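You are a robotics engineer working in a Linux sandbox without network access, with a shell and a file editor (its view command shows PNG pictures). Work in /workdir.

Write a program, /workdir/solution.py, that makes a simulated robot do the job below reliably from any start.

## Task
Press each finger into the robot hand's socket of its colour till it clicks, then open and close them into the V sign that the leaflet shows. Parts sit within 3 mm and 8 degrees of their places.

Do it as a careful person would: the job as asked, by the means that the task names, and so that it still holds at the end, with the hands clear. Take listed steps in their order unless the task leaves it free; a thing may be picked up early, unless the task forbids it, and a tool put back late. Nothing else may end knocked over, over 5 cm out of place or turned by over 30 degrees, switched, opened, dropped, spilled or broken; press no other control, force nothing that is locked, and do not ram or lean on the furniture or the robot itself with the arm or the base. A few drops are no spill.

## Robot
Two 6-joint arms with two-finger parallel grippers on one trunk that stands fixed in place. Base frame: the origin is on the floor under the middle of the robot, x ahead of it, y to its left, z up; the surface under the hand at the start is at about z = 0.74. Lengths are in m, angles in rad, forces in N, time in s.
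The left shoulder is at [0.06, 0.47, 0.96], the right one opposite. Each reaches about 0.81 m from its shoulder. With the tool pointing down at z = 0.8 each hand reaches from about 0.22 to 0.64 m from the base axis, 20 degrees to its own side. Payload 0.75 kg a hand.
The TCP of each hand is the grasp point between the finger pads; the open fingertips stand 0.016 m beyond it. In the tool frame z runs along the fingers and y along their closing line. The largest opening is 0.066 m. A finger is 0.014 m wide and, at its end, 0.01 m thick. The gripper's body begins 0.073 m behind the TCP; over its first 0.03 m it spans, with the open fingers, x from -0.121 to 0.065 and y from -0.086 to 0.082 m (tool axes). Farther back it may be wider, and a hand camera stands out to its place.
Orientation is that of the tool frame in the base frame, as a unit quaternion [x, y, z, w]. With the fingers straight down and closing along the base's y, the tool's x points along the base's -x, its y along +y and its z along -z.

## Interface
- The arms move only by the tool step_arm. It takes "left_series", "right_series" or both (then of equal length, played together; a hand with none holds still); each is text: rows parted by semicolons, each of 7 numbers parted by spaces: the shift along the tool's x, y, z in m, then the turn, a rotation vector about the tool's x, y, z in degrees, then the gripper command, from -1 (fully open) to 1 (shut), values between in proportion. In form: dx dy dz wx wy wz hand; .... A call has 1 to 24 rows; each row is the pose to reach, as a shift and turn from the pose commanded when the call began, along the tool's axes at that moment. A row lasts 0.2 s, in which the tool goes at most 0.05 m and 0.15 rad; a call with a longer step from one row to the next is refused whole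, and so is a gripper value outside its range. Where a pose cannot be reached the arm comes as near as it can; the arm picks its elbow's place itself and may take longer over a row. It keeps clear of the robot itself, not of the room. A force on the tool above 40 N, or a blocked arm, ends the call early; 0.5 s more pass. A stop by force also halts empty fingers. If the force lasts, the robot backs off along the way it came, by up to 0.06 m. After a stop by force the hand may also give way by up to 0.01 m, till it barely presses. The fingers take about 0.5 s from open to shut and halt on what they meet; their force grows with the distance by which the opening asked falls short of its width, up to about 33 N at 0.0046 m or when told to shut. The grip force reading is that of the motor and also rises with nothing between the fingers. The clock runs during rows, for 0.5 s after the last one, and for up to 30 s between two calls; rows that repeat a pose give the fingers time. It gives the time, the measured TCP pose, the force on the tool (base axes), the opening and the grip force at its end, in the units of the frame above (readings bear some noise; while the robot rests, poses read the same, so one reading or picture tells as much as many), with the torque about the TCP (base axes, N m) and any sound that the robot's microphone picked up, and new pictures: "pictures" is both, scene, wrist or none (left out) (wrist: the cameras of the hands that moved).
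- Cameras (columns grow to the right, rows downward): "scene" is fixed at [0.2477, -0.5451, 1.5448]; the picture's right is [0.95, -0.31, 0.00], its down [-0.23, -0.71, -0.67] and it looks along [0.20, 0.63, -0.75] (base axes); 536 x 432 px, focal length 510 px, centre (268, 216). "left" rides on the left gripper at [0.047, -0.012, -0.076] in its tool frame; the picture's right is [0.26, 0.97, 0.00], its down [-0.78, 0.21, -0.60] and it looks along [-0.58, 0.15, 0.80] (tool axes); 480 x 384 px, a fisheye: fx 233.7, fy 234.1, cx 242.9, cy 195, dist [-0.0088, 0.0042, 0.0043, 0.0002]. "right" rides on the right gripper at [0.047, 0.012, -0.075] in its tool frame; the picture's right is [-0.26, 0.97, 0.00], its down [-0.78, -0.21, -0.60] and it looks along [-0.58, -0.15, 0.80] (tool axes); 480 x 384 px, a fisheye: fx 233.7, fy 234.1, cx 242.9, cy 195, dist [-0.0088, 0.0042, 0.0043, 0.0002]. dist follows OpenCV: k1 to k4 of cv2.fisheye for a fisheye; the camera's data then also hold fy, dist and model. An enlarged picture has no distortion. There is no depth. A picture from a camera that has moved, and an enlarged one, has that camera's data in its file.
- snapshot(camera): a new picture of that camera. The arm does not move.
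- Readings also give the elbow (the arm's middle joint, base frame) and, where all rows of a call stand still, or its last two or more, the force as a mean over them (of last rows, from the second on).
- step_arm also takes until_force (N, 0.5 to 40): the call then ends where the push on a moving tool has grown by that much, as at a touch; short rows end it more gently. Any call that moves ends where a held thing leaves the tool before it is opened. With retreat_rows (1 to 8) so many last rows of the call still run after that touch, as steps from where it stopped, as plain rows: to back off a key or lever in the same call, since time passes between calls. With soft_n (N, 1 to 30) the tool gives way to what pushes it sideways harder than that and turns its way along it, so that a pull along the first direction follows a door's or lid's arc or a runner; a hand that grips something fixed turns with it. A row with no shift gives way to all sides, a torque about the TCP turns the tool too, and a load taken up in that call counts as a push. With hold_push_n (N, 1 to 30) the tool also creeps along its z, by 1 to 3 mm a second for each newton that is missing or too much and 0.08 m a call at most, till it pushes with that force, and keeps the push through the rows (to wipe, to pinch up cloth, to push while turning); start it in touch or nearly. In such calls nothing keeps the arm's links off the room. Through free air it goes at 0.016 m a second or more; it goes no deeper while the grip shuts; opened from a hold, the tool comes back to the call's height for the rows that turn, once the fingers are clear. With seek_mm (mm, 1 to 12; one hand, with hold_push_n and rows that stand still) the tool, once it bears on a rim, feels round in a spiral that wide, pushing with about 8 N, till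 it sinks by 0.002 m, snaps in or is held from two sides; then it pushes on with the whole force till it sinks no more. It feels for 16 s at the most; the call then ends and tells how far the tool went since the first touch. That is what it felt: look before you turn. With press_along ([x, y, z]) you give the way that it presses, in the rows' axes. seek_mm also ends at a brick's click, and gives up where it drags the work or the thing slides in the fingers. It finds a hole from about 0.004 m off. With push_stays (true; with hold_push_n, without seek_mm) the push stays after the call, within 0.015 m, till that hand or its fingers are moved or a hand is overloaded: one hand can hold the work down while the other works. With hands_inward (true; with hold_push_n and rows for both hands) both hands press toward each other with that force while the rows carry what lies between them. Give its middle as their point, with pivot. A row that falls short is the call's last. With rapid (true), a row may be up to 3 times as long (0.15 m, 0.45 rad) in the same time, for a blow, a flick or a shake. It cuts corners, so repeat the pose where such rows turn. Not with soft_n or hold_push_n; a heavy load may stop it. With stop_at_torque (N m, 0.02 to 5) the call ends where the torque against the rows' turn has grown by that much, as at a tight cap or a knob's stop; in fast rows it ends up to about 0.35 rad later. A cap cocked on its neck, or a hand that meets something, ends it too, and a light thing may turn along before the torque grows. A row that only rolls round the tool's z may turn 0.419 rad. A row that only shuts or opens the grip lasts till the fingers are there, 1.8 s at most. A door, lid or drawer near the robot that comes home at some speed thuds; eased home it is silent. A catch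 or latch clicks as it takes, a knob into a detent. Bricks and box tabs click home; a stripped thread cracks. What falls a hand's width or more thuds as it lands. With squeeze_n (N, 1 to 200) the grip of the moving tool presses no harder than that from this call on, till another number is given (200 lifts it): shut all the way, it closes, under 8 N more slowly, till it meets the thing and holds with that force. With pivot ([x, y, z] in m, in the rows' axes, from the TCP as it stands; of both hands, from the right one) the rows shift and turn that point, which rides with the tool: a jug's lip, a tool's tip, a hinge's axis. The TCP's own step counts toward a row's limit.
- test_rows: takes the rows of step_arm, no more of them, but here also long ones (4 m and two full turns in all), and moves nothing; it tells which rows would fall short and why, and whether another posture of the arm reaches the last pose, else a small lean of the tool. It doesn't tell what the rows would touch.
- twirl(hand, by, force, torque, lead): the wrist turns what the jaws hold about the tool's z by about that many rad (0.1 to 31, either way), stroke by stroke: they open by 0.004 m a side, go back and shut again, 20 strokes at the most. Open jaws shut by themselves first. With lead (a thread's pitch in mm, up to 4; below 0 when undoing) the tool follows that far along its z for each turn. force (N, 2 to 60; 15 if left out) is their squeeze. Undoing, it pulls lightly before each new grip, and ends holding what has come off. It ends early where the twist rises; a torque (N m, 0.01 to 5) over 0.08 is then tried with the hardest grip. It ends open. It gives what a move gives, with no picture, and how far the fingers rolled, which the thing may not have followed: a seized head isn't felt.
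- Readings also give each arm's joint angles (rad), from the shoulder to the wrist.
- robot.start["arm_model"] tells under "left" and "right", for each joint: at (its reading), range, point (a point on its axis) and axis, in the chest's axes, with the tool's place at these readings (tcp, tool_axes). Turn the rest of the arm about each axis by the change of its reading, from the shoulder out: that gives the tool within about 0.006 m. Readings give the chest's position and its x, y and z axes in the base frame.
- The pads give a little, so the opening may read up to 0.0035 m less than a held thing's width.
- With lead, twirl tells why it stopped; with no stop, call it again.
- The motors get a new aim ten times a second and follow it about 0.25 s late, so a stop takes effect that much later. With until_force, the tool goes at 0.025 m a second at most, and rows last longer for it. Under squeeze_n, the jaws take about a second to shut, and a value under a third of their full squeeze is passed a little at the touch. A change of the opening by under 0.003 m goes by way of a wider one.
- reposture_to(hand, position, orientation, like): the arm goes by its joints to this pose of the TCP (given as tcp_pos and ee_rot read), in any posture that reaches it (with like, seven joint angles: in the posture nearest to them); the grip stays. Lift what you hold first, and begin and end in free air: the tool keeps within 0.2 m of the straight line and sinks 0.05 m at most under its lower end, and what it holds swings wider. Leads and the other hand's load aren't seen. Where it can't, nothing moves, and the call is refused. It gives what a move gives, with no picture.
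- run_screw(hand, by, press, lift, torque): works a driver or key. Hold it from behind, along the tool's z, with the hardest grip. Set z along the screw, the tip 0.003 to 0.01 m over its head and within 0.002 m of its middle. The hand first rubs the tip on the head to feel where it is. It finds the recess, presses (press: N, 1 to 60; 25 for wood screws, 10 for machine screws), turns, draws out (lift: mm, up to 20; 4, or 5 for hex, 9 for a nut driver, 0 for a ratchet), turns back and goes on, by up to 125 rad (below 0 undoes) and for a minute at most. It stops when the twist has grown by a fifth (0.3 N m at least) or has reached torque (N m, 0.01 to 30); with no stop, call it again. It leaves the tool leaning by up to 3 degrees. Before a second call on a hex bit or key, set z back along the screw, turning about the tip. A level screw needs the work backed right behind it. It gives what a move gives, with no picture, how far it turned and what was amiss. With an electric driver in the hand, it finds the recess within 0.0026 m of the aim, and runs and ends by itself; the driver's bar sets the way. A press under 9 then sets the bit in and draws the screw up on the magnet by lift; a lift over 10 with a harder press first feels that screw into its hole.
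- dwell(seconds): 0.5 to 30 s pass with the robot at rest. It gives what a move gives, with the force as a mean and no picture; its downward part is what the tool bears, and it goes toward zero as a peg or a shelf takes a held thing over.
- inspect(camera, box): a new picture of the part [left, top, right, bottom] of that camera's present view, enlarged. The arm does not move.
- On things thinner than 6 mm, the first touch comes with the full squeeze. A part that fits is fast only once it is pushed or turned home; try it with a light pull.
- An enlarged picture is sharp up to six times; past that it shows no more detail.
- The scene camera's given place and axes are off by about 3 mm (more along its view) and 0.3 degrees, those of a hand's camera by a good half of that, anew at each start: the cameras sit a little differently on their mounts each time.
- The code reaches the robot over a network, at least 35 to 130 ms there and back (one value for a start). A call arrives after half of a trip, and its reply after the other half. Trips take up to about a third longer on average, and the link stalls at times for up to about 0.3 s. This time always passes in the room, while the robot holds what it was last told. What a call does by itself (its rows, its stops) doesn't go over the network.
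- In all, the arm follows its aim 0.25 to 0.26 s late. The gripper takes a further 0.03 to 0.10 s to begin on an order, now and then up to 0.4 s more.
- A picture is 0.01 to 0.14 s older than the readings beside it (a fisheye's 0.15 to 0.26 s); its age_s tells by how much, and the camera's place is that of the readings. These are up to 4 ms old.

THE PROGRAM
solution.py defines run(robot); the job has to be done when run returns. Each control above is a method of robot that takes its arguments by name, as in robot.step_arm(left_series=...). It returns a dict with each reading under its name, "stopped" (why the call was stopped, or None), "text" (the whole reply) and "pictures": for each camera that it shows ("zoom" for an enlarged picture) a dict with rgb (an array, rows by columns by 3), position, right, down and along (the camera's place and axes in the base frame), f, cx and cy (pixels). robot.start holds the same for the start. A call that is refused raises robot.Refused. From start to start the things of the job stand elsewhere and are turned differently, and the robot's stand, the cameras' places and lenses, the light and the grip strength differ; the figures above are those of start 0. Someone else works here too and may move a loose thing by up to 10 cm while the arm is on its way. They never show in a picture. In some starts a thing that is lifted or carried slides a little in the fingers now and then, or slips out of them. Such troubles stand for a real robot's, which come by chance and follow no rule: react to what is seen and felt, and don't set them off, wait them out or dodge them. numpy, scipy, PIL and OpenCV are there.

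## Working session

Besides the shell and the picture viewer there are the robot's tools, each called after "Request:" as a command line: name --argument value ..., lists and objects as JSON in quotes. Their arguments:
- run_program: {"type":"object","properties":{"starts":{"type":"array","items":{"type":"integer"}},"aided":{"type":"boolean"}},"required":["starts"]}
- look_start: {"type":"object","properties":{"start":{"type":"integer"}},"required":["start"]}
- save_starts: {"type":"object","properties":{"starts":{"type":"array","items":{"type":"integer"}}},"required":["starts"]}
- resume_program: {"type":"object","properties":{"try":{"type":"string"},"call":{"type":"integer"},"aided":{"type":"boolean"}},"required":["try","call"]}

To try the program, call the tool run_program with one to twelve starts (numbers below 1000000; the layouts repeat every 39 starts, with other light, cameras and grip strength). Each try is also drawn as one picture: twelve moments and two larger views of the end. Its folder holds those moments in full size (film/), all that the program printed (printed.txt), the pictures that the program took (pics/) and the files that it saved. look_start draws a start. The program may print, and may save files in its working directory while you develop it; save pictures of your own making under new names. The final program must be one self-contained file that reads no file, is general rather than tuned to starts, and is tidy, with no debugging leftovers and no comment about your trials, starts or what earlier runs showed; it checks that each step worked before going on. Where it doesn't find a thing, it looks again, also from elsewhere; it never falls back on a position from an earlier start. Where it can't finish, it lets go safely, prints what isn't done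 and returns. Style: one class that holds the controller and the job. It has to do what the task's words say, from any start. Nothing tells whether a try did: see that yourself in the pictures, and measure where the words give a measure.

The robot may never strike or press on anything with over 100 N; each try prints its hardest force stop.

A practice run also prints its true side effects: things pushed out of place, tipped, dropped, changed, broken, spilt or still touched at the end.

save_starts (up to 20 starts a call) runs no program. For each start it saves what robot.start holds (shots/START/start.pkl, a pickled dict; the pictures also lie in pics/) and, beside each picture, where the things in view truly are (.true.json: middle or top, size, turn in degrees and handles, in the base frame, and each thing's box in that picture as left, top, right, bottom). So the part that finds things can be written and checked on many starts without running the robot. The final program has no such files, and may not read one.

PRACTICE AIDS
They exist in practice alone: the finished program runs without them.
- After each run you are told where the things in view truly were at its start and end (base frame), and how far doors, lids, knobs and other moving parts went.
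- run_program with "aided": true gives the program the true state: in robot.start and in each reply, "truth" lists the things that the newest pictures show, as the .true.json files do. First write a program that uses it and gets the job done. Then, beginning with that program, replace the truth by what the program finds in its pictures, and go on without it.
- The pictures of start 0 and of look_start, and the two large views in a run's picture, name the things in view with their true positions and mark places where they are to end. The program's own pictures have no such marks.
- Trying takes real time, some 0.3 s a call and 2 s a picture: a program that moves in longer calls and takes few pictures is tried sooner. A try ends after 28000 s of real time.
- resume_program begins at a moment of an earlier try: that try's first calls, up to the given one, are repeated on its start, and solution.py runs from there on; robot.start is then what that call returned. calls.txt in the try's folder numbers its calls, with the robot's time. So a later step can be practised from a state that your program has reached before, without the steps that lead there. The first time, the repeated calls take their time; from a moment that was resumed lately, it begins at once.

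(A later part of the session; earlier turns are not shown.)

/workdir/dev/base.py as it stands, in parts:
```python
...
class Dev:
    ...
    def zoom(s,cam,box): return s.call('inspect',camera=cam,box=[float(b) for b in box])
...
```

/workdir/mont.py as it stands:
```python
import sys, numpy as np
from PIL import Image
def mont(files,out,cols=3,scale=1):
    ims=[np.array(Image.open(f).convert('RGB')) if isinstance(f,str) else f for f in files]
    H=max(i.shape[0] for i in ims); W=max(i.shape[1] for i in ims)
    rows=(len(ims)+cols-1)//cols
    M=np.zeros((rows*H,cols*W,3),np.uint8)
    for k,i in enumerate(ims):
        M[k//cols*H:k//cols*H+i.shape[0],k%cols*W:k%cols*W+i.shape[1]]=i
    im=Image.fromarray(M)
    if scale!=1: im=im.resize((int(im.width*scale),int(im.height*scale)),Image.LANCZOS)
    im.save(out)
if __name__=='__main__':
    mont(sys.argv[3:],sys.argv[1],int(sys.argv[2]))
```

Request:
run_program --starts '[22]' --aided true

```text
start 22: the program ran to its end; ended at 129 s after 112 calls; force stops 0; side effects: none; picture: runs/008_start22/film.png
truly, at the start (base frame, m): printed robot hand middle [0.338, 0.065, 0.818], turned -27.0 degrees; printed index finger middle [0.417, -0.149, 0.78], turned -119.0 degrees; printed long finger middle [0.349, -0.269, 0.78], turned -119.0 degrees; printed ring finger middle [0.372, -0.229, 0.78], turned -119.0 degrees; printed little finger middle [0.439, -0.108, 0.78], turned -119.0 degrees; printed thumb middle [0.394, -0.189, 0.78], turned -119.0 degrees; ring finger tip middle [0.376, -0.223, 0.852], turned to 0.0 degrees (shut 0.0, open 95.0); index finger tip middle [0.411, -0.159, 0.85], turned to 0.0 degrees (shut 0.0, open 95.0); little finger link middle [0.424, -0.099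, 0.795], turned to 85.0 degrees (shut 0.0, open 95.0); little finger tip middle [0.406, -0.092, 0.782], turned to 85.0 degrees (shut 0.0, open 95.0); thumb tip middle [0.394, -0.189, 0.82], turned to 0.0 degrees (shut 0.0, open 95.0); index finger link middle [0.415, -0.152, 0.814], turned to 0.0 degrees (shut 0.0, open 95.0); ring finger link middle [0.373, -0.227, 0.814], turned to 0.0 degrees (shut 0.0, open 95.0); long finger link middle [0.329, -0.257, 0.795], turned to 85.0 degrees (shut 0.0, open 95.0); yellow plug middle [0.331, 0.227, 0.746], turned 180.0 degrees; long finger tip middle [0.306, -0.247, 0.777], turned to 85.0 degrees (shut 0.0, open 95.0)
truly, at the end (base frame, m): printed robot hand middle [0.338, 0.065, 0.818], turned -27.0 degrees; printed index finger middle [0.417, -0.149, 0.78], turned -119.0 degrees; printed long finger middle [0.349, -0.269, 0.78], turned -119.0 degrees; printed ring finger middle [0.372, -0.229, 0.78], turned -119.0 degrees; printed little finger middle [0.439, -0.108, 0.78], turned -119.0 degrees; printed thumb middle [0.394, -0.189, 0.78], turned -119.0 degrees; ring finger tip middle [0.376, -0.223, 0.852], turned to 0.0 degrees (shut 0.0, open 95.0); index finger tip middle [0.411, -0.159, 0.85], turned to 0.0 degrees (shut 0.0, open 95.0); thumb tip middle [0.394, -0.189, 0.82], turned to 0.0 degrees (shut 0.0, open 95.0); ring finger link middle [0.373, -0.227, 0.814], turned to 0.0 degrees (shut 0.0, open 95.0); index finger link middle [0.415, -0.152, 0.814], turned to 0.0 degrees (shut 0.0, open 95.0); long finger link middle [0.329, -0.257, 0.795], turned to 85.0 degrees (shut 0.0, open 95.0); little finger link middle [0.424, -0.099, 0.795], turned to 85.0 degrees (shut 0.0, open 95.0); little finger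 tip middle [0.406, -0.092, 0.782], turned to 85.0 degrees (shut 0.0, open 95.0); long finger tip middle [0.306, -0.247, 0.777], turned to 85.0 degrees (shut 0.0, open 95.0); finger holder middle [0.401, -0.193, 0.758], turned -119.0 degrees
truly, parts that move: ring finger tip turns from 0 (shut) to 95 (open) degrees: 0 at the start, 0 to 0 on the way, 0 at the end; index finger tip turns from 0 (shut) to 95 (open) degrees: 0 at the start, 0 to 0 on the way, 0 at the end; little finger link turns from 0 (shut) to 95 (open) degrees: 85 at the start, 85 to 85 on the way, 85 at the end; little finger tip turns from 0 (shut) to 95 (open) degrees: 85 at the start, 85 to 85 on the way, 85 at the end; thumb tip turns from 0 (shut) to 95 (open) degrees: 0 at the start, 0 to 0 on the way, 0 at the end; index finger link turns from 0 (shut) to 95 (open) degrees: 0 at the start, 0 to 0 on the way, 0 at the end; ring finger link turns from 0 (shut) to 95 (open) degrees: 0 at the start, 0 to 0 on the way, 0 at the end; long finger link turns from 0 (shut) to 95 (open) degrees: 85 at the start, 85 to 85 on the way, 85 at the end
-0.08 -1.8   0.03] e [  0.3  -1.9 -19.6]
dwell t7.5 dq [ -2 -44   2   2  -9  -2] tau [ 0.02  0.05 -1.82  0.01 -1.47 -0.01] e [  0.3  -1.7 -19.4]
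dwell t10.0 dq [ -2 -42   2   2  -7  -2] tau [-0.01 -0.66 -1.92  0.   -1.18 -0.  ] e [  0.4  -1.3 -19. ]
still t10.8 dq [ -2 -42   2   2  -7  -2] tau [ 0.21  0.08 -1.55  0.11 -1.28  0.02] e [  0.4  -1.3 -18.9]
still t11.5 dq [ -2 -42   1   2  -7  -2] tau [ 0.18  0.14 -1.53  0.07 -1.29  0.02] e [  0.4  -1.2 -18.8]
still t12.3 dq [ -2 -40   1   2  -7  -2] tau [-0.38 -0.28 -1.8  -0.17 -1.33  0.01] e [  0.4  -1.2 -18.7]
[0.03, 0, 0] t13.1 dq [  2 -43   7   2  -9   3] tau [ 0.01 -0.53 -2.53 -0.05 -1.6  -0.03] e [  2.2  -0.4 -17.4]
dwell t14.6 dq [  2 -41   1   2  -9   3] tau [-0.13 -0.11 -2.46 -0.05 -1.74 -0.02] e [  1.3   0.1 -17.8]
still t16.1 dq [  2 -41   0   2  -7   3] tau [-0.19 -0.19 -2.45 -0.08 -1.73  0.01] e [  1.1   0.2 -17.7]
[-0.03, 0, 0] t16.9 dq [ -4  -2 -17   2   0  -4] tau [-0.38  1.13  2.92 -0.16  1.7   0.  ] e [-3.4  0.8 -5.9]
dwell t18.5 dq [ -2  -5 -10   2  -2  -2] tau [0.11 0.7  2.38 0.04 1.47 0.  ] e [-2.1  0.6 -6. ]
still t20.0 dq [ -2  -5 -10   2  -2  -2] tau [0.08 0.62 2.19 0.03 1.38 0.01] e [-1.9  0.6 -5.8]
[0, 0.03, 0] t20.8 dq [ -6 -41   7   2 -12  -4] tau [-0.2  -0.34 -2.58 -0.12 -1.76 -0.04] e [ -0.4  -2.5 -16.2]
dwell t22.3 dq [ -4 -38   1   2 -12  -4] tau [-0.31 -0.3  -2.58 -0.08 -1.79  0.05] e [ -1.1  -1.6 -16.5]
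still t23.9 dq [ -4 -36   1   2 -10  -4] tau [-0.06 -0.08 -2.21 -0.03 -1.59  0.02] e [ -1.1  -1.4 -16.5]
[0, -0.03, 0] t24.6 dq [  1   3 -20   2  -2   3] tau [ 0.42  0.66  2.38  0.14  1.53 -0.02] e [-2.6  3.7 -4.7]
dwell t26.2 dq [  1   0 -15   2  -4   1] tau [-0.43  0.62  2.23 -0.2   1.41 -0.02] e [-2.1  3.  -4.4]
still t27.8 dq [ -1   0 -13   2  -4   1] tau [-0.47  0.39  2.01 -0.18  1.37 -0.  ] e [-2.   2.8 -4.3]
[0, 0, 0.03] t28.5 dq [ -1  -7  12   2 -16   1] tau [-0.28 -1.11 -1.21 -0.12 -0.29  0.02] e [-0.1  0.6  0.7]
dwell t30.1 dq [ 1 -7 -1  2 -7  3] tau [ 0.19 -0.89 -1.2   0.04 -0.37  0.02] e [ 0.3  1.6 -2.8]
still t31.6 dq [ 3 -7 -1  2 -7  3] tau [-0.03 -1.02 -1.15 -0.02 -0.28  0.03] e [ 0.2  1.7 -3.3]
[0, 0, -0.03] t32.4 dq [  3 -11 -29   2  10   3] tau [0.11 1.01 1.8  0.08 0.85 0.01] e [ -1.1   3.2 -14.1]
dwell t33.9 dq [  3 -11 -24   2   5   3] tau [-0.08  1.18  1.94 -0.1   0.85  0.03] e [ -1.1   3.  -12.4]
still t35.5 dq [  3 -11 -22   2   5   3] tau [-0.23  0.84  1.67 -0.14  0.83  0.02] e [ -0.9   2.9 -12. ]
no ik
no ik
refused it found no way there; nothing moved
```

```bash
cd /workdir; r=$(ls -d runs/*start22 | tail -1); cat $r/printed.txt | cut -c1-250 | head -50; python3 -c "
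from mont import mont; import glob
mont(sorted(glob.glob('$r/pics/*zoom.png')),'tmp/m.png',5,0.66)"
```

```text
namespace(real=[0, 1, 3, 4, 5, 6], shoulder=array([0.0598, 0.47  , 0.96  ]), upper=np.float64(0.30587430424931084), fore=np.float64(0.29999343326146327), tool=np.float64(0.19982081973608257), sense=array([-1.,  1.,  1., -1.,  1., -1.]), crook=np.floa
       [-1.8151,  1.2217],
       [ 0.0349,  3.1067],
       [-3.0543,  3.0543],
       [-1.8326,  2.1991],
       [-3.0543,  3.0543]]))
clock: 2.6
left_tcp_pos: [0.4003, 0.1472, 1.001]
left_ee_rot: [-0.001, 1.0, 0.017, -0.017]
left_forc
repo t2.6 dq [ -4 -46   9   2 -10  -6] tau [-0.01 -0.46 -2.98  0.06 -2.17  0.03] e [  0.3  -2.8 -19. ]
dwell t3.7 dq [ -4 -46   6   2  -9  -4] tau [ 0.03 -0.78 -2.91  0.05 -1.92  0.04] e [  0.4  -2.1 -19.7]
dwell t5.2 dq [ -2 -44   4   2  -9  -2] tau [-0.32 -0.32 -2.48 -0.08 -1.8   0.03] e [  0.3  -1.9 -19.6]
dwell t7.5 dq [ -2 -44   2   2  -9  -2] tau [ 0.02  0.05 -1.82  0.01 -1.47 -0.01] e [  0.3  -1.7 -19.4]
dwell t10.0 dq [ -2 -42   2   2  -7  -2] tau [-0.01 -0.66 -1.92  0.   -1.18 -0.  ] e [  0.4  -1.3 -19. ]
still t10.8 dq [ -2 -42   2   2  -7  -2] tau [ 0.21  0.08 -1.55  0.11 -1.28  0.02] e [  0.4  -1.3 -18.9]
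still t11.5 dq [ -2 -42   1   2  -7  -2] tau [ 0.18  0.14 -1.53  0.07 -1.29  0.02] e [  0.4  -1.2 -18.8]
still t12.3 dq [ -2 -40   1   2  -7  -2] tau [-0.38 -0.28 -1.8  -0.17 -1.33  0.01] e [  0.4  -1.2 -18.7]
[0.03, 0, 0] t13.1 dq [  2 -43   7   2  -9   3] tau [ 0.01 -0.53 -2.53 -0.05 -1.6  -0.03] e [  2.2  -0.4 -17.4]
dwell t14.6 dq [  2 -41   1   2  -9   3] tau [-0.13 -0.11 -2.46 -0.05 -1.74 -0.02] e [  1.3   0.1 -17.8]
still t16.1 dq [  2 -41   0   2  -7   3] tau [-0.19 -0.19 -2.45 -0.08 -1.73  0.01] e [  1.1   0.2 -17.7]
[-0.03, 0, 0] t16.9 dq [ -4  -2 -17   2   0  -4] tau [-0.38  1.13  2.92 -0.16  1.7   0.  ] e [-3.4  0.8 -5.9]
dwell t18.5 dq [ -2  -5 -10   2  -2  -2] tau [0.11 0.7  2.38 0.04 1.47 0.  ] e [-2.1  0.6 -6. ]
still t20.0 dq [ -2  -5 -10   2  -2  -2] tau [0.08 0.62 2.19 0.03 1.38 0.01] e [-1.9  0.6 -5.8]
[0, 0.03, 0] t20.8 dq [ -6 -41   7   2 -12  -4] tau [-0.2  -0.34 -2.58 -0.12 -1.76 -0.04] e [ -0.4  -2.5 -16.2]
dwell t22.3 dq [ -4 -38   1   2 -12  -4] tau [-0.31 -0.3  -2.58 -0.08 -1.79  0.05] e [ -1.1  -1.6 -16.5]
still t23.9 dq [ -4 -36   1   2 -10  -4] tau [-0.06 -0.08 -2.21 -0.03 -1.59  0.02] e [ -1.1  -1.4 -16.5]
[0, -0.03, 0] t24.6 dq [  1   3 -20   2  -2   3] tau [ 0.42  0.66  2.38  0.14  1.53 -0.02] e [-2.6  3.7 -4.7]
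dwell t26.2 dq [  1   0 -15   2  -4   1] tau [-0.43  0.62  2.23 -0.2   1.41 -0.02] e [-2.1  3.  -4.4]
still t27.8 dq [ -1   0 -13   2  -4   1] tau [-0.47  0.39  2.01 -0.18  1.37 -0.  ] e [-2.   2.8 -4.3]
[0, 0, 0.03] t28.5 dq [ -1  -7  12   2 -16   1] tau [-0.28 -1.11 -1.21 -0.12 -0.29  0.02] e [-0.1  0.6  0.7]
dwell t30.1 dq [ 1 -7 -1  2 -7  3] tau [ 0.19 -0.89 -1.2   0.04 -0.37  0.02] e [ 0.3  1.6 -2.8]
still t31.6 dq [ 3 -7 -1  2 -7  3] tau [-0.03 -1.02 -1.15 -0.02 -0.28  0.03] e [ 0.2  1.7 -3.3]
[0, 0, -0.03] t32.4 dq [  3 -11 -29   2  10   3] tau [0.11 1.01 1.8  0.08 0.85 0.01] e [ -1.1   3.2 -14.1]
dwell t33.9 dq [  3 -11 -24   2   5   3] tau [-0.08  1.18  1.94 -0.1   0.85  0.03] e [ -1.1   3.  -12.4]
still t35.5 dq [  3 -11 -22   2   5   3] tau [-0.23  0.84  1.67 -0.14  0.83  0.02] e [ -0.9   2.9 -12. ]
no ik
no ik
refused it found no way there; nothing moved
```

View /workdir/tmp/m.png

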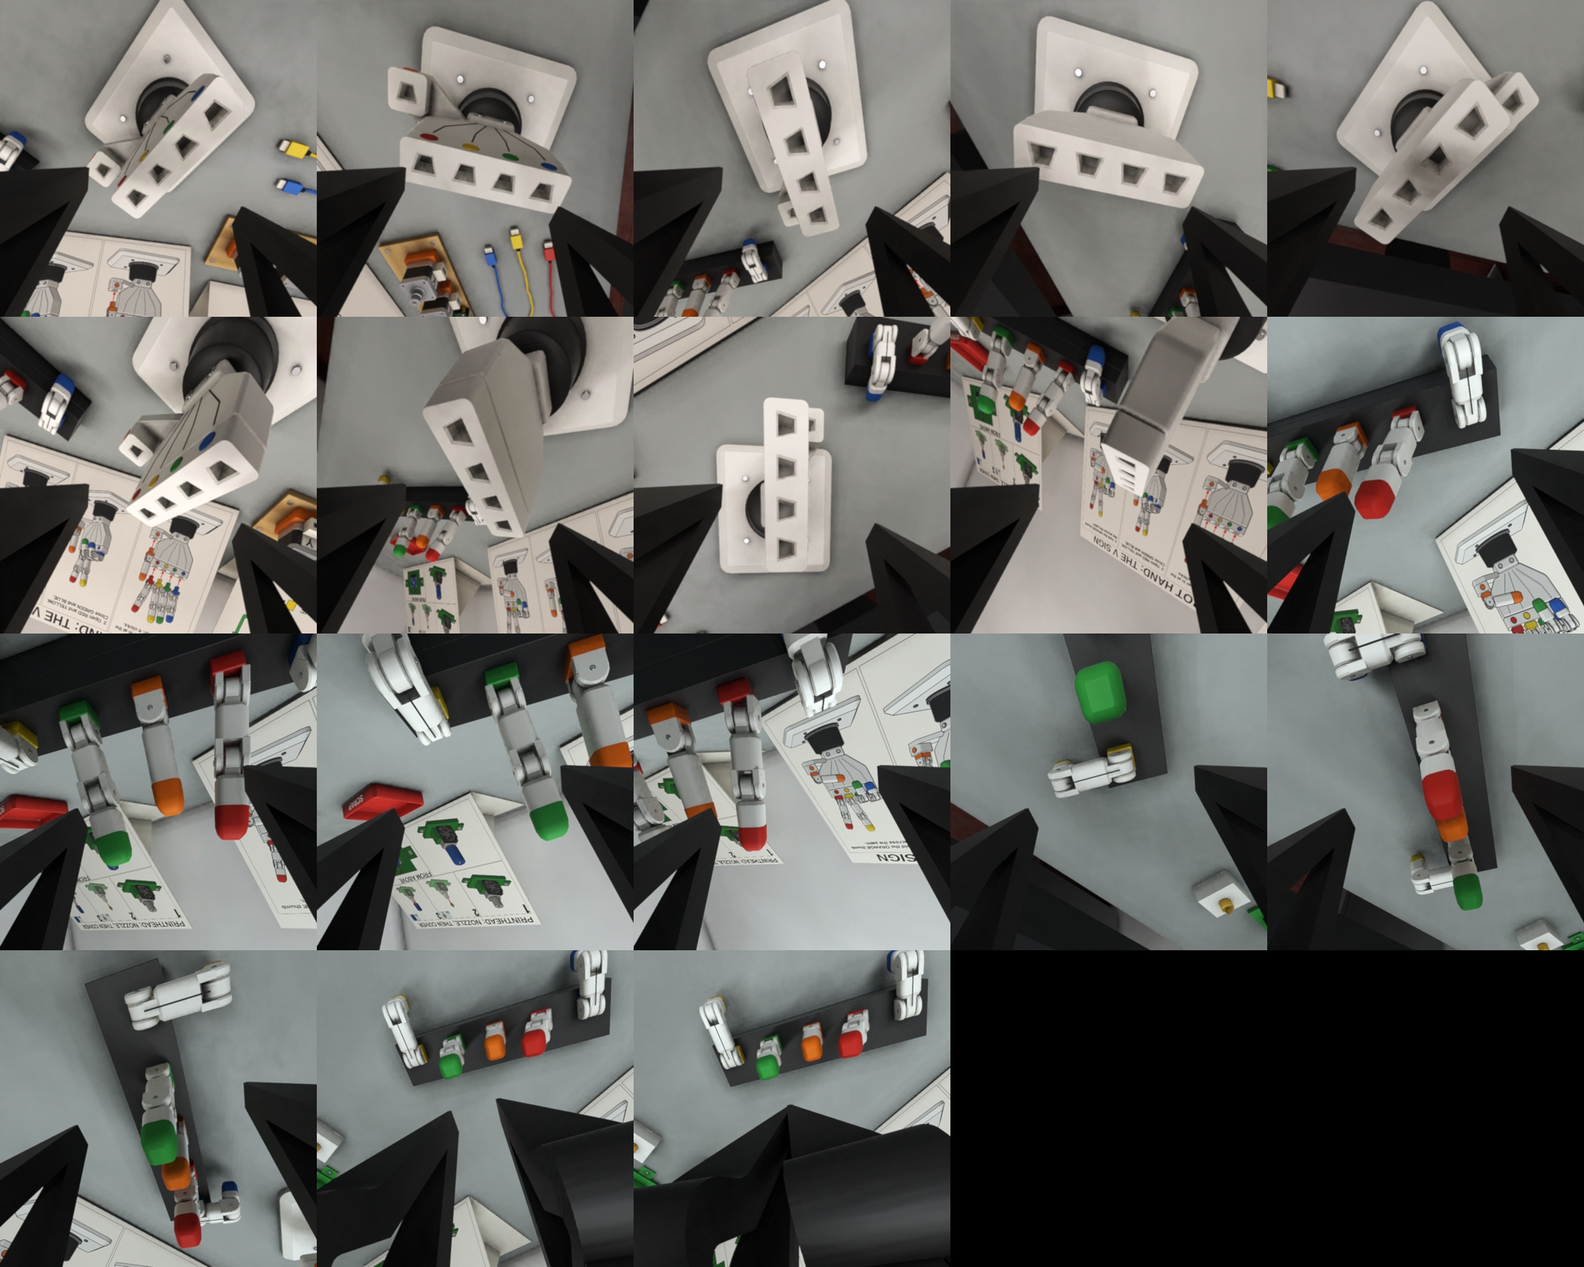

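```bash
cd /workdir && ls -la && ls src dev runs && wc -l src/* dev/*.py && cat src/a_geometry.py src/b_shapes.py
```

```text
total 48
drwxr-xr-x 10 agent agent 4096 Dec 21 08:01 .
drwxr-xr-x 22 root  root  4096 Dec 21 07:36 ..
drwxr-xr-x  2 agent agent 4096 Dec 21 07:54 __pycache__
drwxr-xr-x  3 agent agent 4096 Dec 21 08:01 dev
-rw-r--r--  1 agent agent  629 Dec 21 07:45 mont.py
drwxr-xr-x  2 agent agent 4096 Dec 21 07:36 pics
drwxr-xr-x 10 agent agent 4096 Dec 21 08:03 runs
drwxr-xr-x 42 agent agent 4096 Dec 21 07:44 shots
-rw-r--r--  1 agent agent 2087 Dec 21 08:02 solution.py
drwxr-xr-x  2 agent agent 4096 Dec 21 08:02 src
drwxr-xr-x  3 agent agent 4096 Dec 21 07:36 start0
drwxr-xr-x  2 agent agent 4096 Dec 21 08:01 tmp
dev:
__pycache__
base.py
pm.py
tools.py

runs:
002_start1
004_start12
005_start21
006_start20
006_start24
006_start7
007_start28
008_start22

src:
a_geometry.py
b_shapes.py
d_vision.py
e_arm.py
   67 src/a_geometry.py
   68 src/b_shapes.py
  193 src/d_vision.py
   50 src/e_arm.py
   50 dev/base.py
   59 dev/pm.py
   52 dev/tools.py
  539 total
import itertools
from types import SimpleNamespace

import cv2
import numpy as np
from scipy.spatial import ConvexHull
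from scipy.spatial.transform import Rotation

MM = 0.001
DEG = np.pi / 180
X, Y, Z = np.eye(3)


# ---------------------------------------------------------------- poses

def pose(turn=(0, 0, 0), at=(0, 0, 0)):
    """4 x 4 pose from a rotation vector and a position."""
    T = np.eye(4)
    T[:3, :3] = cv2.Rodrigues(np.asarray(turn, float))[0]
    T[:3, 3] = at
    return T


def shift(x=0.0, y=0.0, z=0.0):
    T = np.eye(4)
    T[:3, 3] = x, y, z
    return T


def spin(axis, degrees):
    return pose(axis * degrees * DEG)


def inv(T):
    U = np.eye(4)
    U[:3, :3] = T[:3, :3].T
    U[:3, 3] = -U[:3, :3] @ T[:3, 3]
    return U


def carry(T, points):
    return np.asarray(points) @ T[:3, :3].T + T[:3, 3]


def turn_of(T):
    return Rotation.from_matrix(T[:3, :3]).as_rotvec()


def unit(v):
    return v / np.maximum(np.linalg.norm(v, axis=-1, keepdims=True), 1e-12)


def between(A, B, t):
    """The pose a share t of the way from A to B."""
    D = inv(A) @ B
    return A @ pose(turn_of(D) * t, D[:3, 3] * t)


def apart(A, B):
    """Distance and angle between two poses."""
    D = inv(A) @ B
    return np.linalg.norm(D[:3, 3]), np.linalg.norm(turn_of(D))


def heading(T):
    return np.degrees(np.arctan2(T[1, 0], T[0, 0]))


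# ---------------------------------------------------------------- shapes (drawn in mm)

WHITE, BLACK, SHADE, RED, ORANGE, YELLOW, GREEN, BLUE, UNKNOWN = range(9)


def outline(half_x, half_y, radius=0.0, steps=4):
    """Corner points of a rounded rectangle, counter-clockwise."""
    points = []
    for k, (sx, sy) in enumerate([(1, 1), (-1, 1), (-1, -1), (1, -1)]):
        for a in np.radians(90 * k + np.linspace(0, 90, steps + 1 if radius else 1)):
            points.append([sx * (half_x - radius) + radius * np.cos(a), sy * (half_y - radius) + radius * np.sin(a)])
    return np.array(points)


def circle(radius, steps=24):
    a = np.arange(steps) * 2 * np.pi / steps
    return radius * np.c_[np.cos(a), np.sin(a)]


def stack(*layers, at=(0, 0)):
    """Points of (outline, height) layers."""
    return np.vstack([np.c_[points + at, np.full(len(points), z)] for points, z in layers])


def prism(points, z0, z1, at=(0, 0)):
    return stack((points, z0), (points, z1), at=at)


def edge_samples(a, b, normals, tones, spacing):
    """Rows of point, direction, the two faces' normals, inner and outer tone and share of the length."""
    length = np.linalg.norm(b - a)
    n = max(1, round(length / spacing))
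    return [np.r_[a + (b - a) * (i + 0.5) / n, (b - a) / length, *normals, *tones, length / n] for i in range(n)]


def solid(points, tone, sharp=False, spacing=1.5):
    """A convex solid. Its silhouette counts as an edge, and so do its creases if it is sharp."""
    points = np.asarray(points, float) * MM
    hull = ConvexHull(points)
    rows = []
    for i, near in enumerate(hull.neighbors):
        for k, j in enumerate(near):
            if j > i and hull.equations[i, :3] @ hull.equations[j, :3] < 0.9999:
                a, b = points[np.delete(hull.simplices[i], k)]
                rows += edge_samples(a, b, hull.equations[[i, j], :3], (tone, UNKNOWN), spacing * MM)
    middle = (points.min(0) + points.max(0)) / 2
    return SimpleNamespace(planes=np.unique(hull.equations.round(7), axis=0), middle=middle, tone=tone, sharp=sharp,
                           radius=np.linalg.norm(points - middle, axis=1).max(), edges=np.array(rows), marks=[])


def mark(host, points, normal, inside, outside, spacing=1.5, slope=0.0):
    """Draws a closed line (counter-clockwise about normal) on a solid; slope leans its face inward."""
    points = np.asarray(points, float) * MM
    for a, b in zip(points, np.roll(points, -1, 0)):
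        outward = unit(np.cross(b - a, normal))
        host.marks += edge_samples(a, b, (unit(normal - slope * outward), outward), (inside, outside), spacing * MM)


def body(*solids):
    """A rigid group of solids with all their edge samples in one table."""
    rows = [np.c_[table, np.full((len(table), 3), (i, kind, s.sharp))]
            for i, s in enumerate(solids) for kind, table in enumerate((s.edges, s.marks)) if len(table)]
    t = np.vstack(rows)
    return SimpleNamespace(solids=solids, point=t[:, :3], direction=t[:, 3:6], n1=t[:, 6:9], n2=t[:, 9:12],
                           inside=t[:, 12].astype(int), outside=t[:, 13].astype(int), length=t[:, 14],
                           owner=t[:, 15].astype(int), drawn=t[:, 16] > 0, sharp=t[:, 17] > 0)
```

```bash
cd /workdir && cat src/d_vision.py src/e_arm.py
```

```text
# ---------------------------------------------------------------- matching shapes to pictures

GREY = np.ones(3) / 3
TINTS = {RED: (1, -0.5, -0.5), ORANGE: (1, -0.15, -0.85), YELLOW: (0.55, 0.45, -1), GREEN: (-0.65, 1, -0.35),
         BLUE: (-0.8, -0.2, 1)}
CHANNELS = np.array([TINTS.get(tone, GREY) for tone in range(9)], np.float32)


def camera_pose(picture):
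    u, _, vt = np.linalg.svd(np.column_stack([picture["right"], picture["down"], picture["along"]]))
    T = shift(*picture["position"])
    T[:3, :3] = u @ vt
    return T


def project(picture, points):
    """Pixel positions of points given in the camera's frame."""
    flat, depth = points[..., :2], points[..., 2:]
    if picture.get("model") == "fisheye":
        angle = np.arctan2(np.linalg.norm(flat, axis=-1, keepdims=True), depth)
        ideal = unit(flat) * angle * np.polyval([*picture["dist"][::-1], 1], angle ** 2)
    else:
        ideal = flat / np.maximum(depth, 1e-4)
    return ideal * [picture["f"], picture.get("fy", picture["f"])] + [picture["cx"] - 0.5, picture["cy"] - 0.5]


def first_hit(scene, rays, skip=None, grow=None):
    """Range and tone of the first solid that each unit ray from the camera meets. scene: (body, pose) pairs."""
    reach, tone = np.full(len(rays), np.inf), np.full(len(rays), UNKNOWN)
    for b, (thing, T) in enumerate(scene):
        eye, local = inv(T)[:3, 3], rays @ T[:3, :3]
        margin = grow[b] if grow else 0.0
        for i, s in enumerate(thing.solids):
            to = s.middle - eye
            near = to @ to - (local @ to) ** 2 < (s.radius + 2 * margin) ** 2
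            if skip is not None:
                near &= (skip[0] != b) | (skip[1] != i)
            near = np.flatnonzero(near)
            rate = local[near] @ s.planes[:, :3].T
            t = (margin - s.planes[:, :3] @ eye - s.planes[:, 3]) / np.where(np.abs(rate) < 1e-9, 1e-9, rate)
            enter = np.where(rate < 0, t, -np.inf).max(1, initial=-np.inf)
            leave = np.where(rate >= 0, t, np.inf).min(1, initial=np.inf)
            hit = (enter < leave) & (leave > 0) & (enter < reach[near])
            reach[near[hit]], tone[near[hit]] = enter[hit], s.tone
    return reach, tone


def visible_edges(picture, scene, blockers=(), most=900):
    """Samples of the scene's edges that the picture should show, each with the contrast to expect across it."""
    rows = []
    for b, (thing, T) in enumerate(scene):
        view = unit(inv(T)[:3, 3] - thing.point)
        f1, f2 = (thing.n1 * view).sum(1), (thing.n2 * view).sum(1)
        rim = (f1 * f2 < 0) & ~thing.drawn
        crease = thing.sharp & ~thing.drawn & (np.minimum(f1, f2) > 0.15) & ((thing.n1 * thing.n2).sum(1) < 0.8)
        i = np.flatnonzero(rim | crease | thing.drawn & (f1 > 0.2))
        outward = np.where(thing.drawn[i, None], thing.n2[i], thing.n1[i] + thing.n2[i])
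        rows.append(np.c_[thing.point[i], carry(T, thing.point[i]), thing.direction[i] @ T[:3, :3].T,
                          outward @ T[:3, :3].T, thing.length[i], np.full(len(i), b), thing.owner[i], thing.inside[i],
                          thing.outside[i], rim[i], crease[i]])
    t = np.vstack(rows)
    pixel = project(picture, t[:, 3:6])
    height, width = picture["rgb"].shape[:2]
    keep = np.flatnonzero((t[:, 5] > 0.01) & (pixel > 3).all(1) & (pixel < [width - 4, height - 4]).all(1))
    keep = keep[::max(1, len(keep) // (2 * most))]
    t, pixel = t[keep], pixel[keep]
    point, link, owner = t[:, 3:6], t[:, 13].astype(int), t[:, 14].astype(int)
    inside, outside, rim, crease = t[:, 15].astype(int), t[:, 16].astype(int), t[:, 17] > 0, t[:, 18] > 0
    ray, distance = unit(point), np.linalg.norm(point, axis=1)
    across = unit(np.cross(ray, t[:, 6:9]))
    across *= np.where((across * t[:, 9:12]).sum(1) < 0, -1, 1)[:, None]
    step = np.maximum(0.4 * MM, distance / picture["f"])[:, None]
    beyond, tone = first_hit(scene, unit(point + step * across), (link, owner))
    within, _ = first_hit(scene, unit(point - step * across), (link, owner))
    seen = within > distance - 1.0 * MM
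    outside = np.where(rim, tone, np.where(crease, inside, outside))
    seen &= ~(rim & (outside == inside) & ((beyond < distance + 3 * MM) | (inside != WHITE)))
    if blockers:
        screen, _ = first_hit(blockers, ray, grow=[1.0 * MM] * len(blockers))
        seen &= screen > distance - 1.5 * MM
        outside = np.where(rim & (screen < beyond), BLACK, outside)
        seen &= (inside != BLACK) | ~np.isfinite(screen)
    tangent = project(picture, point + 0.1 * MM * t[:, 6:9]) - pixel
    normal = unit(tangent[:, ::-1] * [1, -1])
    normal *= np.where((normal * (project(picture, point + 0.1 * MM * across) - pixel)).sum(1) < 0, -1, 1)[:, None]

    tinted_in, tinted_out = np.isin(inside, list(TINTS)), np.isin(outside, list(TINTS))
    channel = np.where(tinted_in, inside, np.where(tinted_out, outside, WHITE))
    rise = np.select([tinted_in, tinted_out, inside == outside, np.isin(inside, (BLACK, SHADE)), outside == BLACK],
                     [-1, 1, 0, 1, -1], 0)
    trust = np.select([tinted_in | tinted_out, rise != 0, outside == UNKNOWN], [2.0, 1.0, 0.6], 0.4)
    weight = trust * t[:, 12] * np.linalg.norm(tangent, axis=1) / (0.1 * MM)
    i = np.flatnonzero(seen & (weight > 0))
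    return SimpleNamespace(local=t[i, :3], link=link[i], pixel=pixel[i], normal=normal[i], channel=channel[i],
                           rise=rise[i], weight=weight[i])


def gradients(picture, blur):
    """Gradient of each tone's channel; a clear step gives about 1 or more."""
    cache = picture.setdefault("gradients", {})
    if blur not in cache:
        rgb = cv2.GaussianBlur(picture["rgb"].astype(np.float32), (0, 0), blur)
        level = 0.5 * cv2.dilate(rgb.max(2), np.ones((7, 7))) + 0.25 * np.percentile(rgb, 95) + 5
        gain = (16 * np.hypot(blur, 0.8) / level)[..., None]
        cache[blur] = [cv2.Sobel(rgb, cv2.CV_32F, dx, 1 - dx, scale=1 / 8) @ CHANNELS.T * gain for dx in (1, 0)]
    return cache[blur]


def contrast(picture, edges, offsets, blur):
    """Contrast of the expected kind at each edge sample moved by its offsets (samples x offsets x 2)."""
    at = edges.pixel[:, None] + offsets
    height, width = picture["rgb"].shape[:2]
    u, v = np.clip(at[..., 0], 0, width - 1.001), np.clip(at[..., 1], 0, height - 1.001)
    i, j, channel = v.astype(int), u.astype(int), edges.channel[:, None]
    a, b = v - i, u - j
    gx, gy = [(g[i, j, channel] * (1 - b) + g[i, j + 1, channel] * b) * (1 - a)
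              + (g[i + 1, j, channel] * (1 - b) + g[i + 1, j + 1, channel] * b) * a for g in gradients(picture, blur)]
    nx, ny, rise = edges.normal[:, :1], edges.normal[:, 1:], edges.rise[:, None]
    over, askew = gx * nx + gy * ny, np.abs(gx * ny - gy * nx)
    value = np.where(rise == 0, np.abs(over), over * rise) - 0.7 * askew
    return np.maximum(value, 0) * (u == at[..., 0]) * (v == at[..., 1])


def best_slide(picture, edges, span, stride=2):
    """The slide in pixels, up to span, that lays the edges best on the picture, and its score (0 to 1)."""
    if len(edges.weight) < 10:
        return np.zeros(2), 0.0
    some = SimpleNamespace(**{k: v[::max(1, len(v) // 300)] for k, v in vars(edges).items()})
    steps = np.arange(-(span // stride), span // stride + 1) * stride
    slides = np.array(list(itertools.product(steps, steps)), float)
    value = contrast(picture, some, slides[None], 0.75 * stride)
    score = some.weight @ (value / (value + 0.6)) / some.weight.sum()
    best = np.argmax(score * (1 - 0.06 * np.linalg.norm(slides, axis=1) / max(span, 1)))
    return slides[best], score[best]


def nearest_edges(picture, edges, span):
    """How far along its normal each sample finds its edge, and how sure that is."""
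    steps = np.linspace(-span, span, 2 * int(min(2 * span, 14)) + 1)
    value = contrast(picture, edges, steps[None, :, None] * edges.normal[:, None], 0.7 if span < 6 else 1.5)
    left, mid, right = value[:, :-2], value[:, 1:-1], value[:, 2:]
    strength = mid / (mid + 0.6) * (mid > left) * (mid >= right)
    i, k = np.arange(len(mid)), np.argmax(strength * np.exp(-0.8 * (steps[1:-1] / span) ** 2), 1)
    fine = 0.5 * (right - left)[i, k] / np.maximum((2 * mid - left - right)[i, k], 1e-6)
    return steps[k + 1] + np.clip(fine, -0.5, 0.5) * (steps[1] - steps[0]), strength[i, k]


def fit(views, spread, span=0, start=None):
    """Fits parameters so that the shapes' edges lie on those of the pictures.

    views: (picture, build, blockers), where build(parameters) gives (body, pose in the camera's frame) pairs.
    spread: how far each parameter may be from 0. span: how far in pixels the first view is searched.
    Gives the parameters, their standard errors and the share of the edges that were found.
    """
    spread = np.asarray(spread, float)
    x = np.zeros(len(spread)) if start is None else np.array(start, float)
    stages = [9, 9, 6, 6, 4, 3, 2.5, 2.5]
    share, found, error = 0.0, 0.0, spread
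    edges = [None] * len(views)
    for stage, reach in enumerate(([0] if span else []) + stages):
        rows = []
        for v, (picture, build, blockers) in enumerate(views[:1] if reach == 0 else views):
            def pixels(parameters):
                poses = np.array([T for _, T in build(parameters)])[e.link]
                return project(picture, np.einsum("nij,nj->ni", poses[:, :3, :3], e.local) + poses[:, :3, 3])

            if edges[v] is None or stage in (1, 3, 6):
                edges[v] = visible_edges(picture, build(x), blockers)
            e = edges[v]
            if len(e.weight) < 10:
                continue
            e.pixel = pixels(x)
            J = np.stack([((pixels(x + d) - e.pixel) * e.normal).sum(1) for d in np.diag(spread * 1e-3)], 1) * 1e3
            if reach == 0:
                gap, strength = e.normal @ best_slide(picture, e, span, 2 if span < 40 else 3)[0], 0.05
            else:
                gap, strength = nearest_edges(picture, e, reach)
            rows.append(np.c_[J, gap, e.weight * strength / 25, e.weight, strength + 0 * gap])
        if not rows:
            return SimpleNamespace(x=x, error=spread, share=0.0, found=0.0)
        t = np.vstack(rows)
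        J, gap, weight = t[:, :-4], t[:, -4], t[:, -3]
        move = np.zeros(len(x))
        for _ in range(4):
            w = weight / (1 + ((gap - J @ move) / (0.3 * (reach or 1000))) ** 2) ** 2
            H = J.T * w @ J + np.eye(len(x))
            move = np.linalg.solve(H, J.T @ (w * gap) - x / spread)
        x = x + move * spread
        found = t[:, -2] @ ((np.abs(gap - J @ move) < 1.2) & (t[:, -1] > 0.25))
        share, error = found / t[:, -2].sum(), spread * np.sqrt(np.diag(np.linalg.inv(H)))
    return SimpleNamespace(x=x, error=error, share=share, found=found)


# ---------------------------------------------------------------- arm kinematics

def arm_geometry(model, chest):
    """Link lengths, joint senses and ranges of a waist-shoulder-elbow arm with a three-axis wrist."""
    real = [0, 1, 3, 4, 5, 6]
    shoulder, elbow, wrist = np.array(model["point"])[[1, 3, 5]]
    sense = np.sign(model["axis"][0][2])
    upper = np.linalg.norm(elbow - shoulder)
    return SimpleNamespace(real=real, shoulder=shoulder + chest, upper=upper, fore=np.linalg.norm(wrist - elbow),
                           tool=np.linalg.norm(model["tcp"] - wrist), sense=np.array([sense, 1, 1, sense, 1, sense]),
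                           crook=np.arccos((elbow - shoulder)[2] / upper) - model["at"][1],
                           limits=np.array(model["range"])[real])


def links(arm, joints):
    """Poses of shoulder, elbow, wrist (before its roll) and tool."""
    q = joints * arm.sense
    shoulder = pose(Z * q[0], arm.shoulder) @ pose(Y * (q[1] + arm.crook))
    elbow = shoulder @ pose(Y * (q[2] - arm.crook), Z * arm.upper)
    wrist = elbow @ pose(Z * q[3], Z * arm.fore) @ pose(Y * q[4])
    return shoulder, elbow, wrist, wrist @ pose(Z * q[5], Z * arm.tool)


def jacobian(arm, joints):
    """Rows: shift of the TCP, then turn of the tool, in base axes; one column a joint."""
    shoulder, elbow, wrist, tool = links(arm, joints)
    axes = np.array([Z, shoulder[:3, 1], elbow[:3, 1], elbow[:3, 2], wrist[:3, 1], wrist[:3, 2]]) * arm.sense[:, None]
    points = np.array([T[:3, 3] for T in (shoulder, shoulder, elbow, wrist, wrist, wrist)])
    return np.c_[np.cross(axes, tool[:3, 3] - points), axes].T


def postures(arm, T):
    """The elbow-up joint angles within their ranges that put the tool at T."""
    wrist = T[:3, 3] - arm.tool * T[:3, 2] - arm.shoulder
    span = np.linalg.norm(wrist)
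    if not abs(arm.upper - arm.fore) < span < arm.upper + arm.fore:
        return []
    bend = np.arccos((span ** 2 - arm.upper ** 2 - arm.fore ** 2) / (2 * arm.upper * arm.fore))
    lean = np.arccos(wrist[2] / span) - np.arctan2(arm.fore * np.sin(bend), arm.upper + arm.fore * np.cos(bend))
    waist = np.arctan2(wrist[1], wrist[0])
    R = (pose(Z * waist) @ pose(Y * (lean + bend)))[:3, :3].T @ T[:3, :3]
    found = []
    for s in (1, -1):
        q = arm.sense * [waist, lean - arm.crook, bend + arm.crook, np.arctan2(s * R[1, 2], s * R[0, 2]),
                         s * np.arccos(np.clip(R[2, 2], -1, 1)), np.arctan2(s * R[2, 1], -s * R[2, 0])]
        if (q > arm.limits[:, 0]).all() and (q < arm.limits[:, 1]).all():
            found.append(q)
    return found
```

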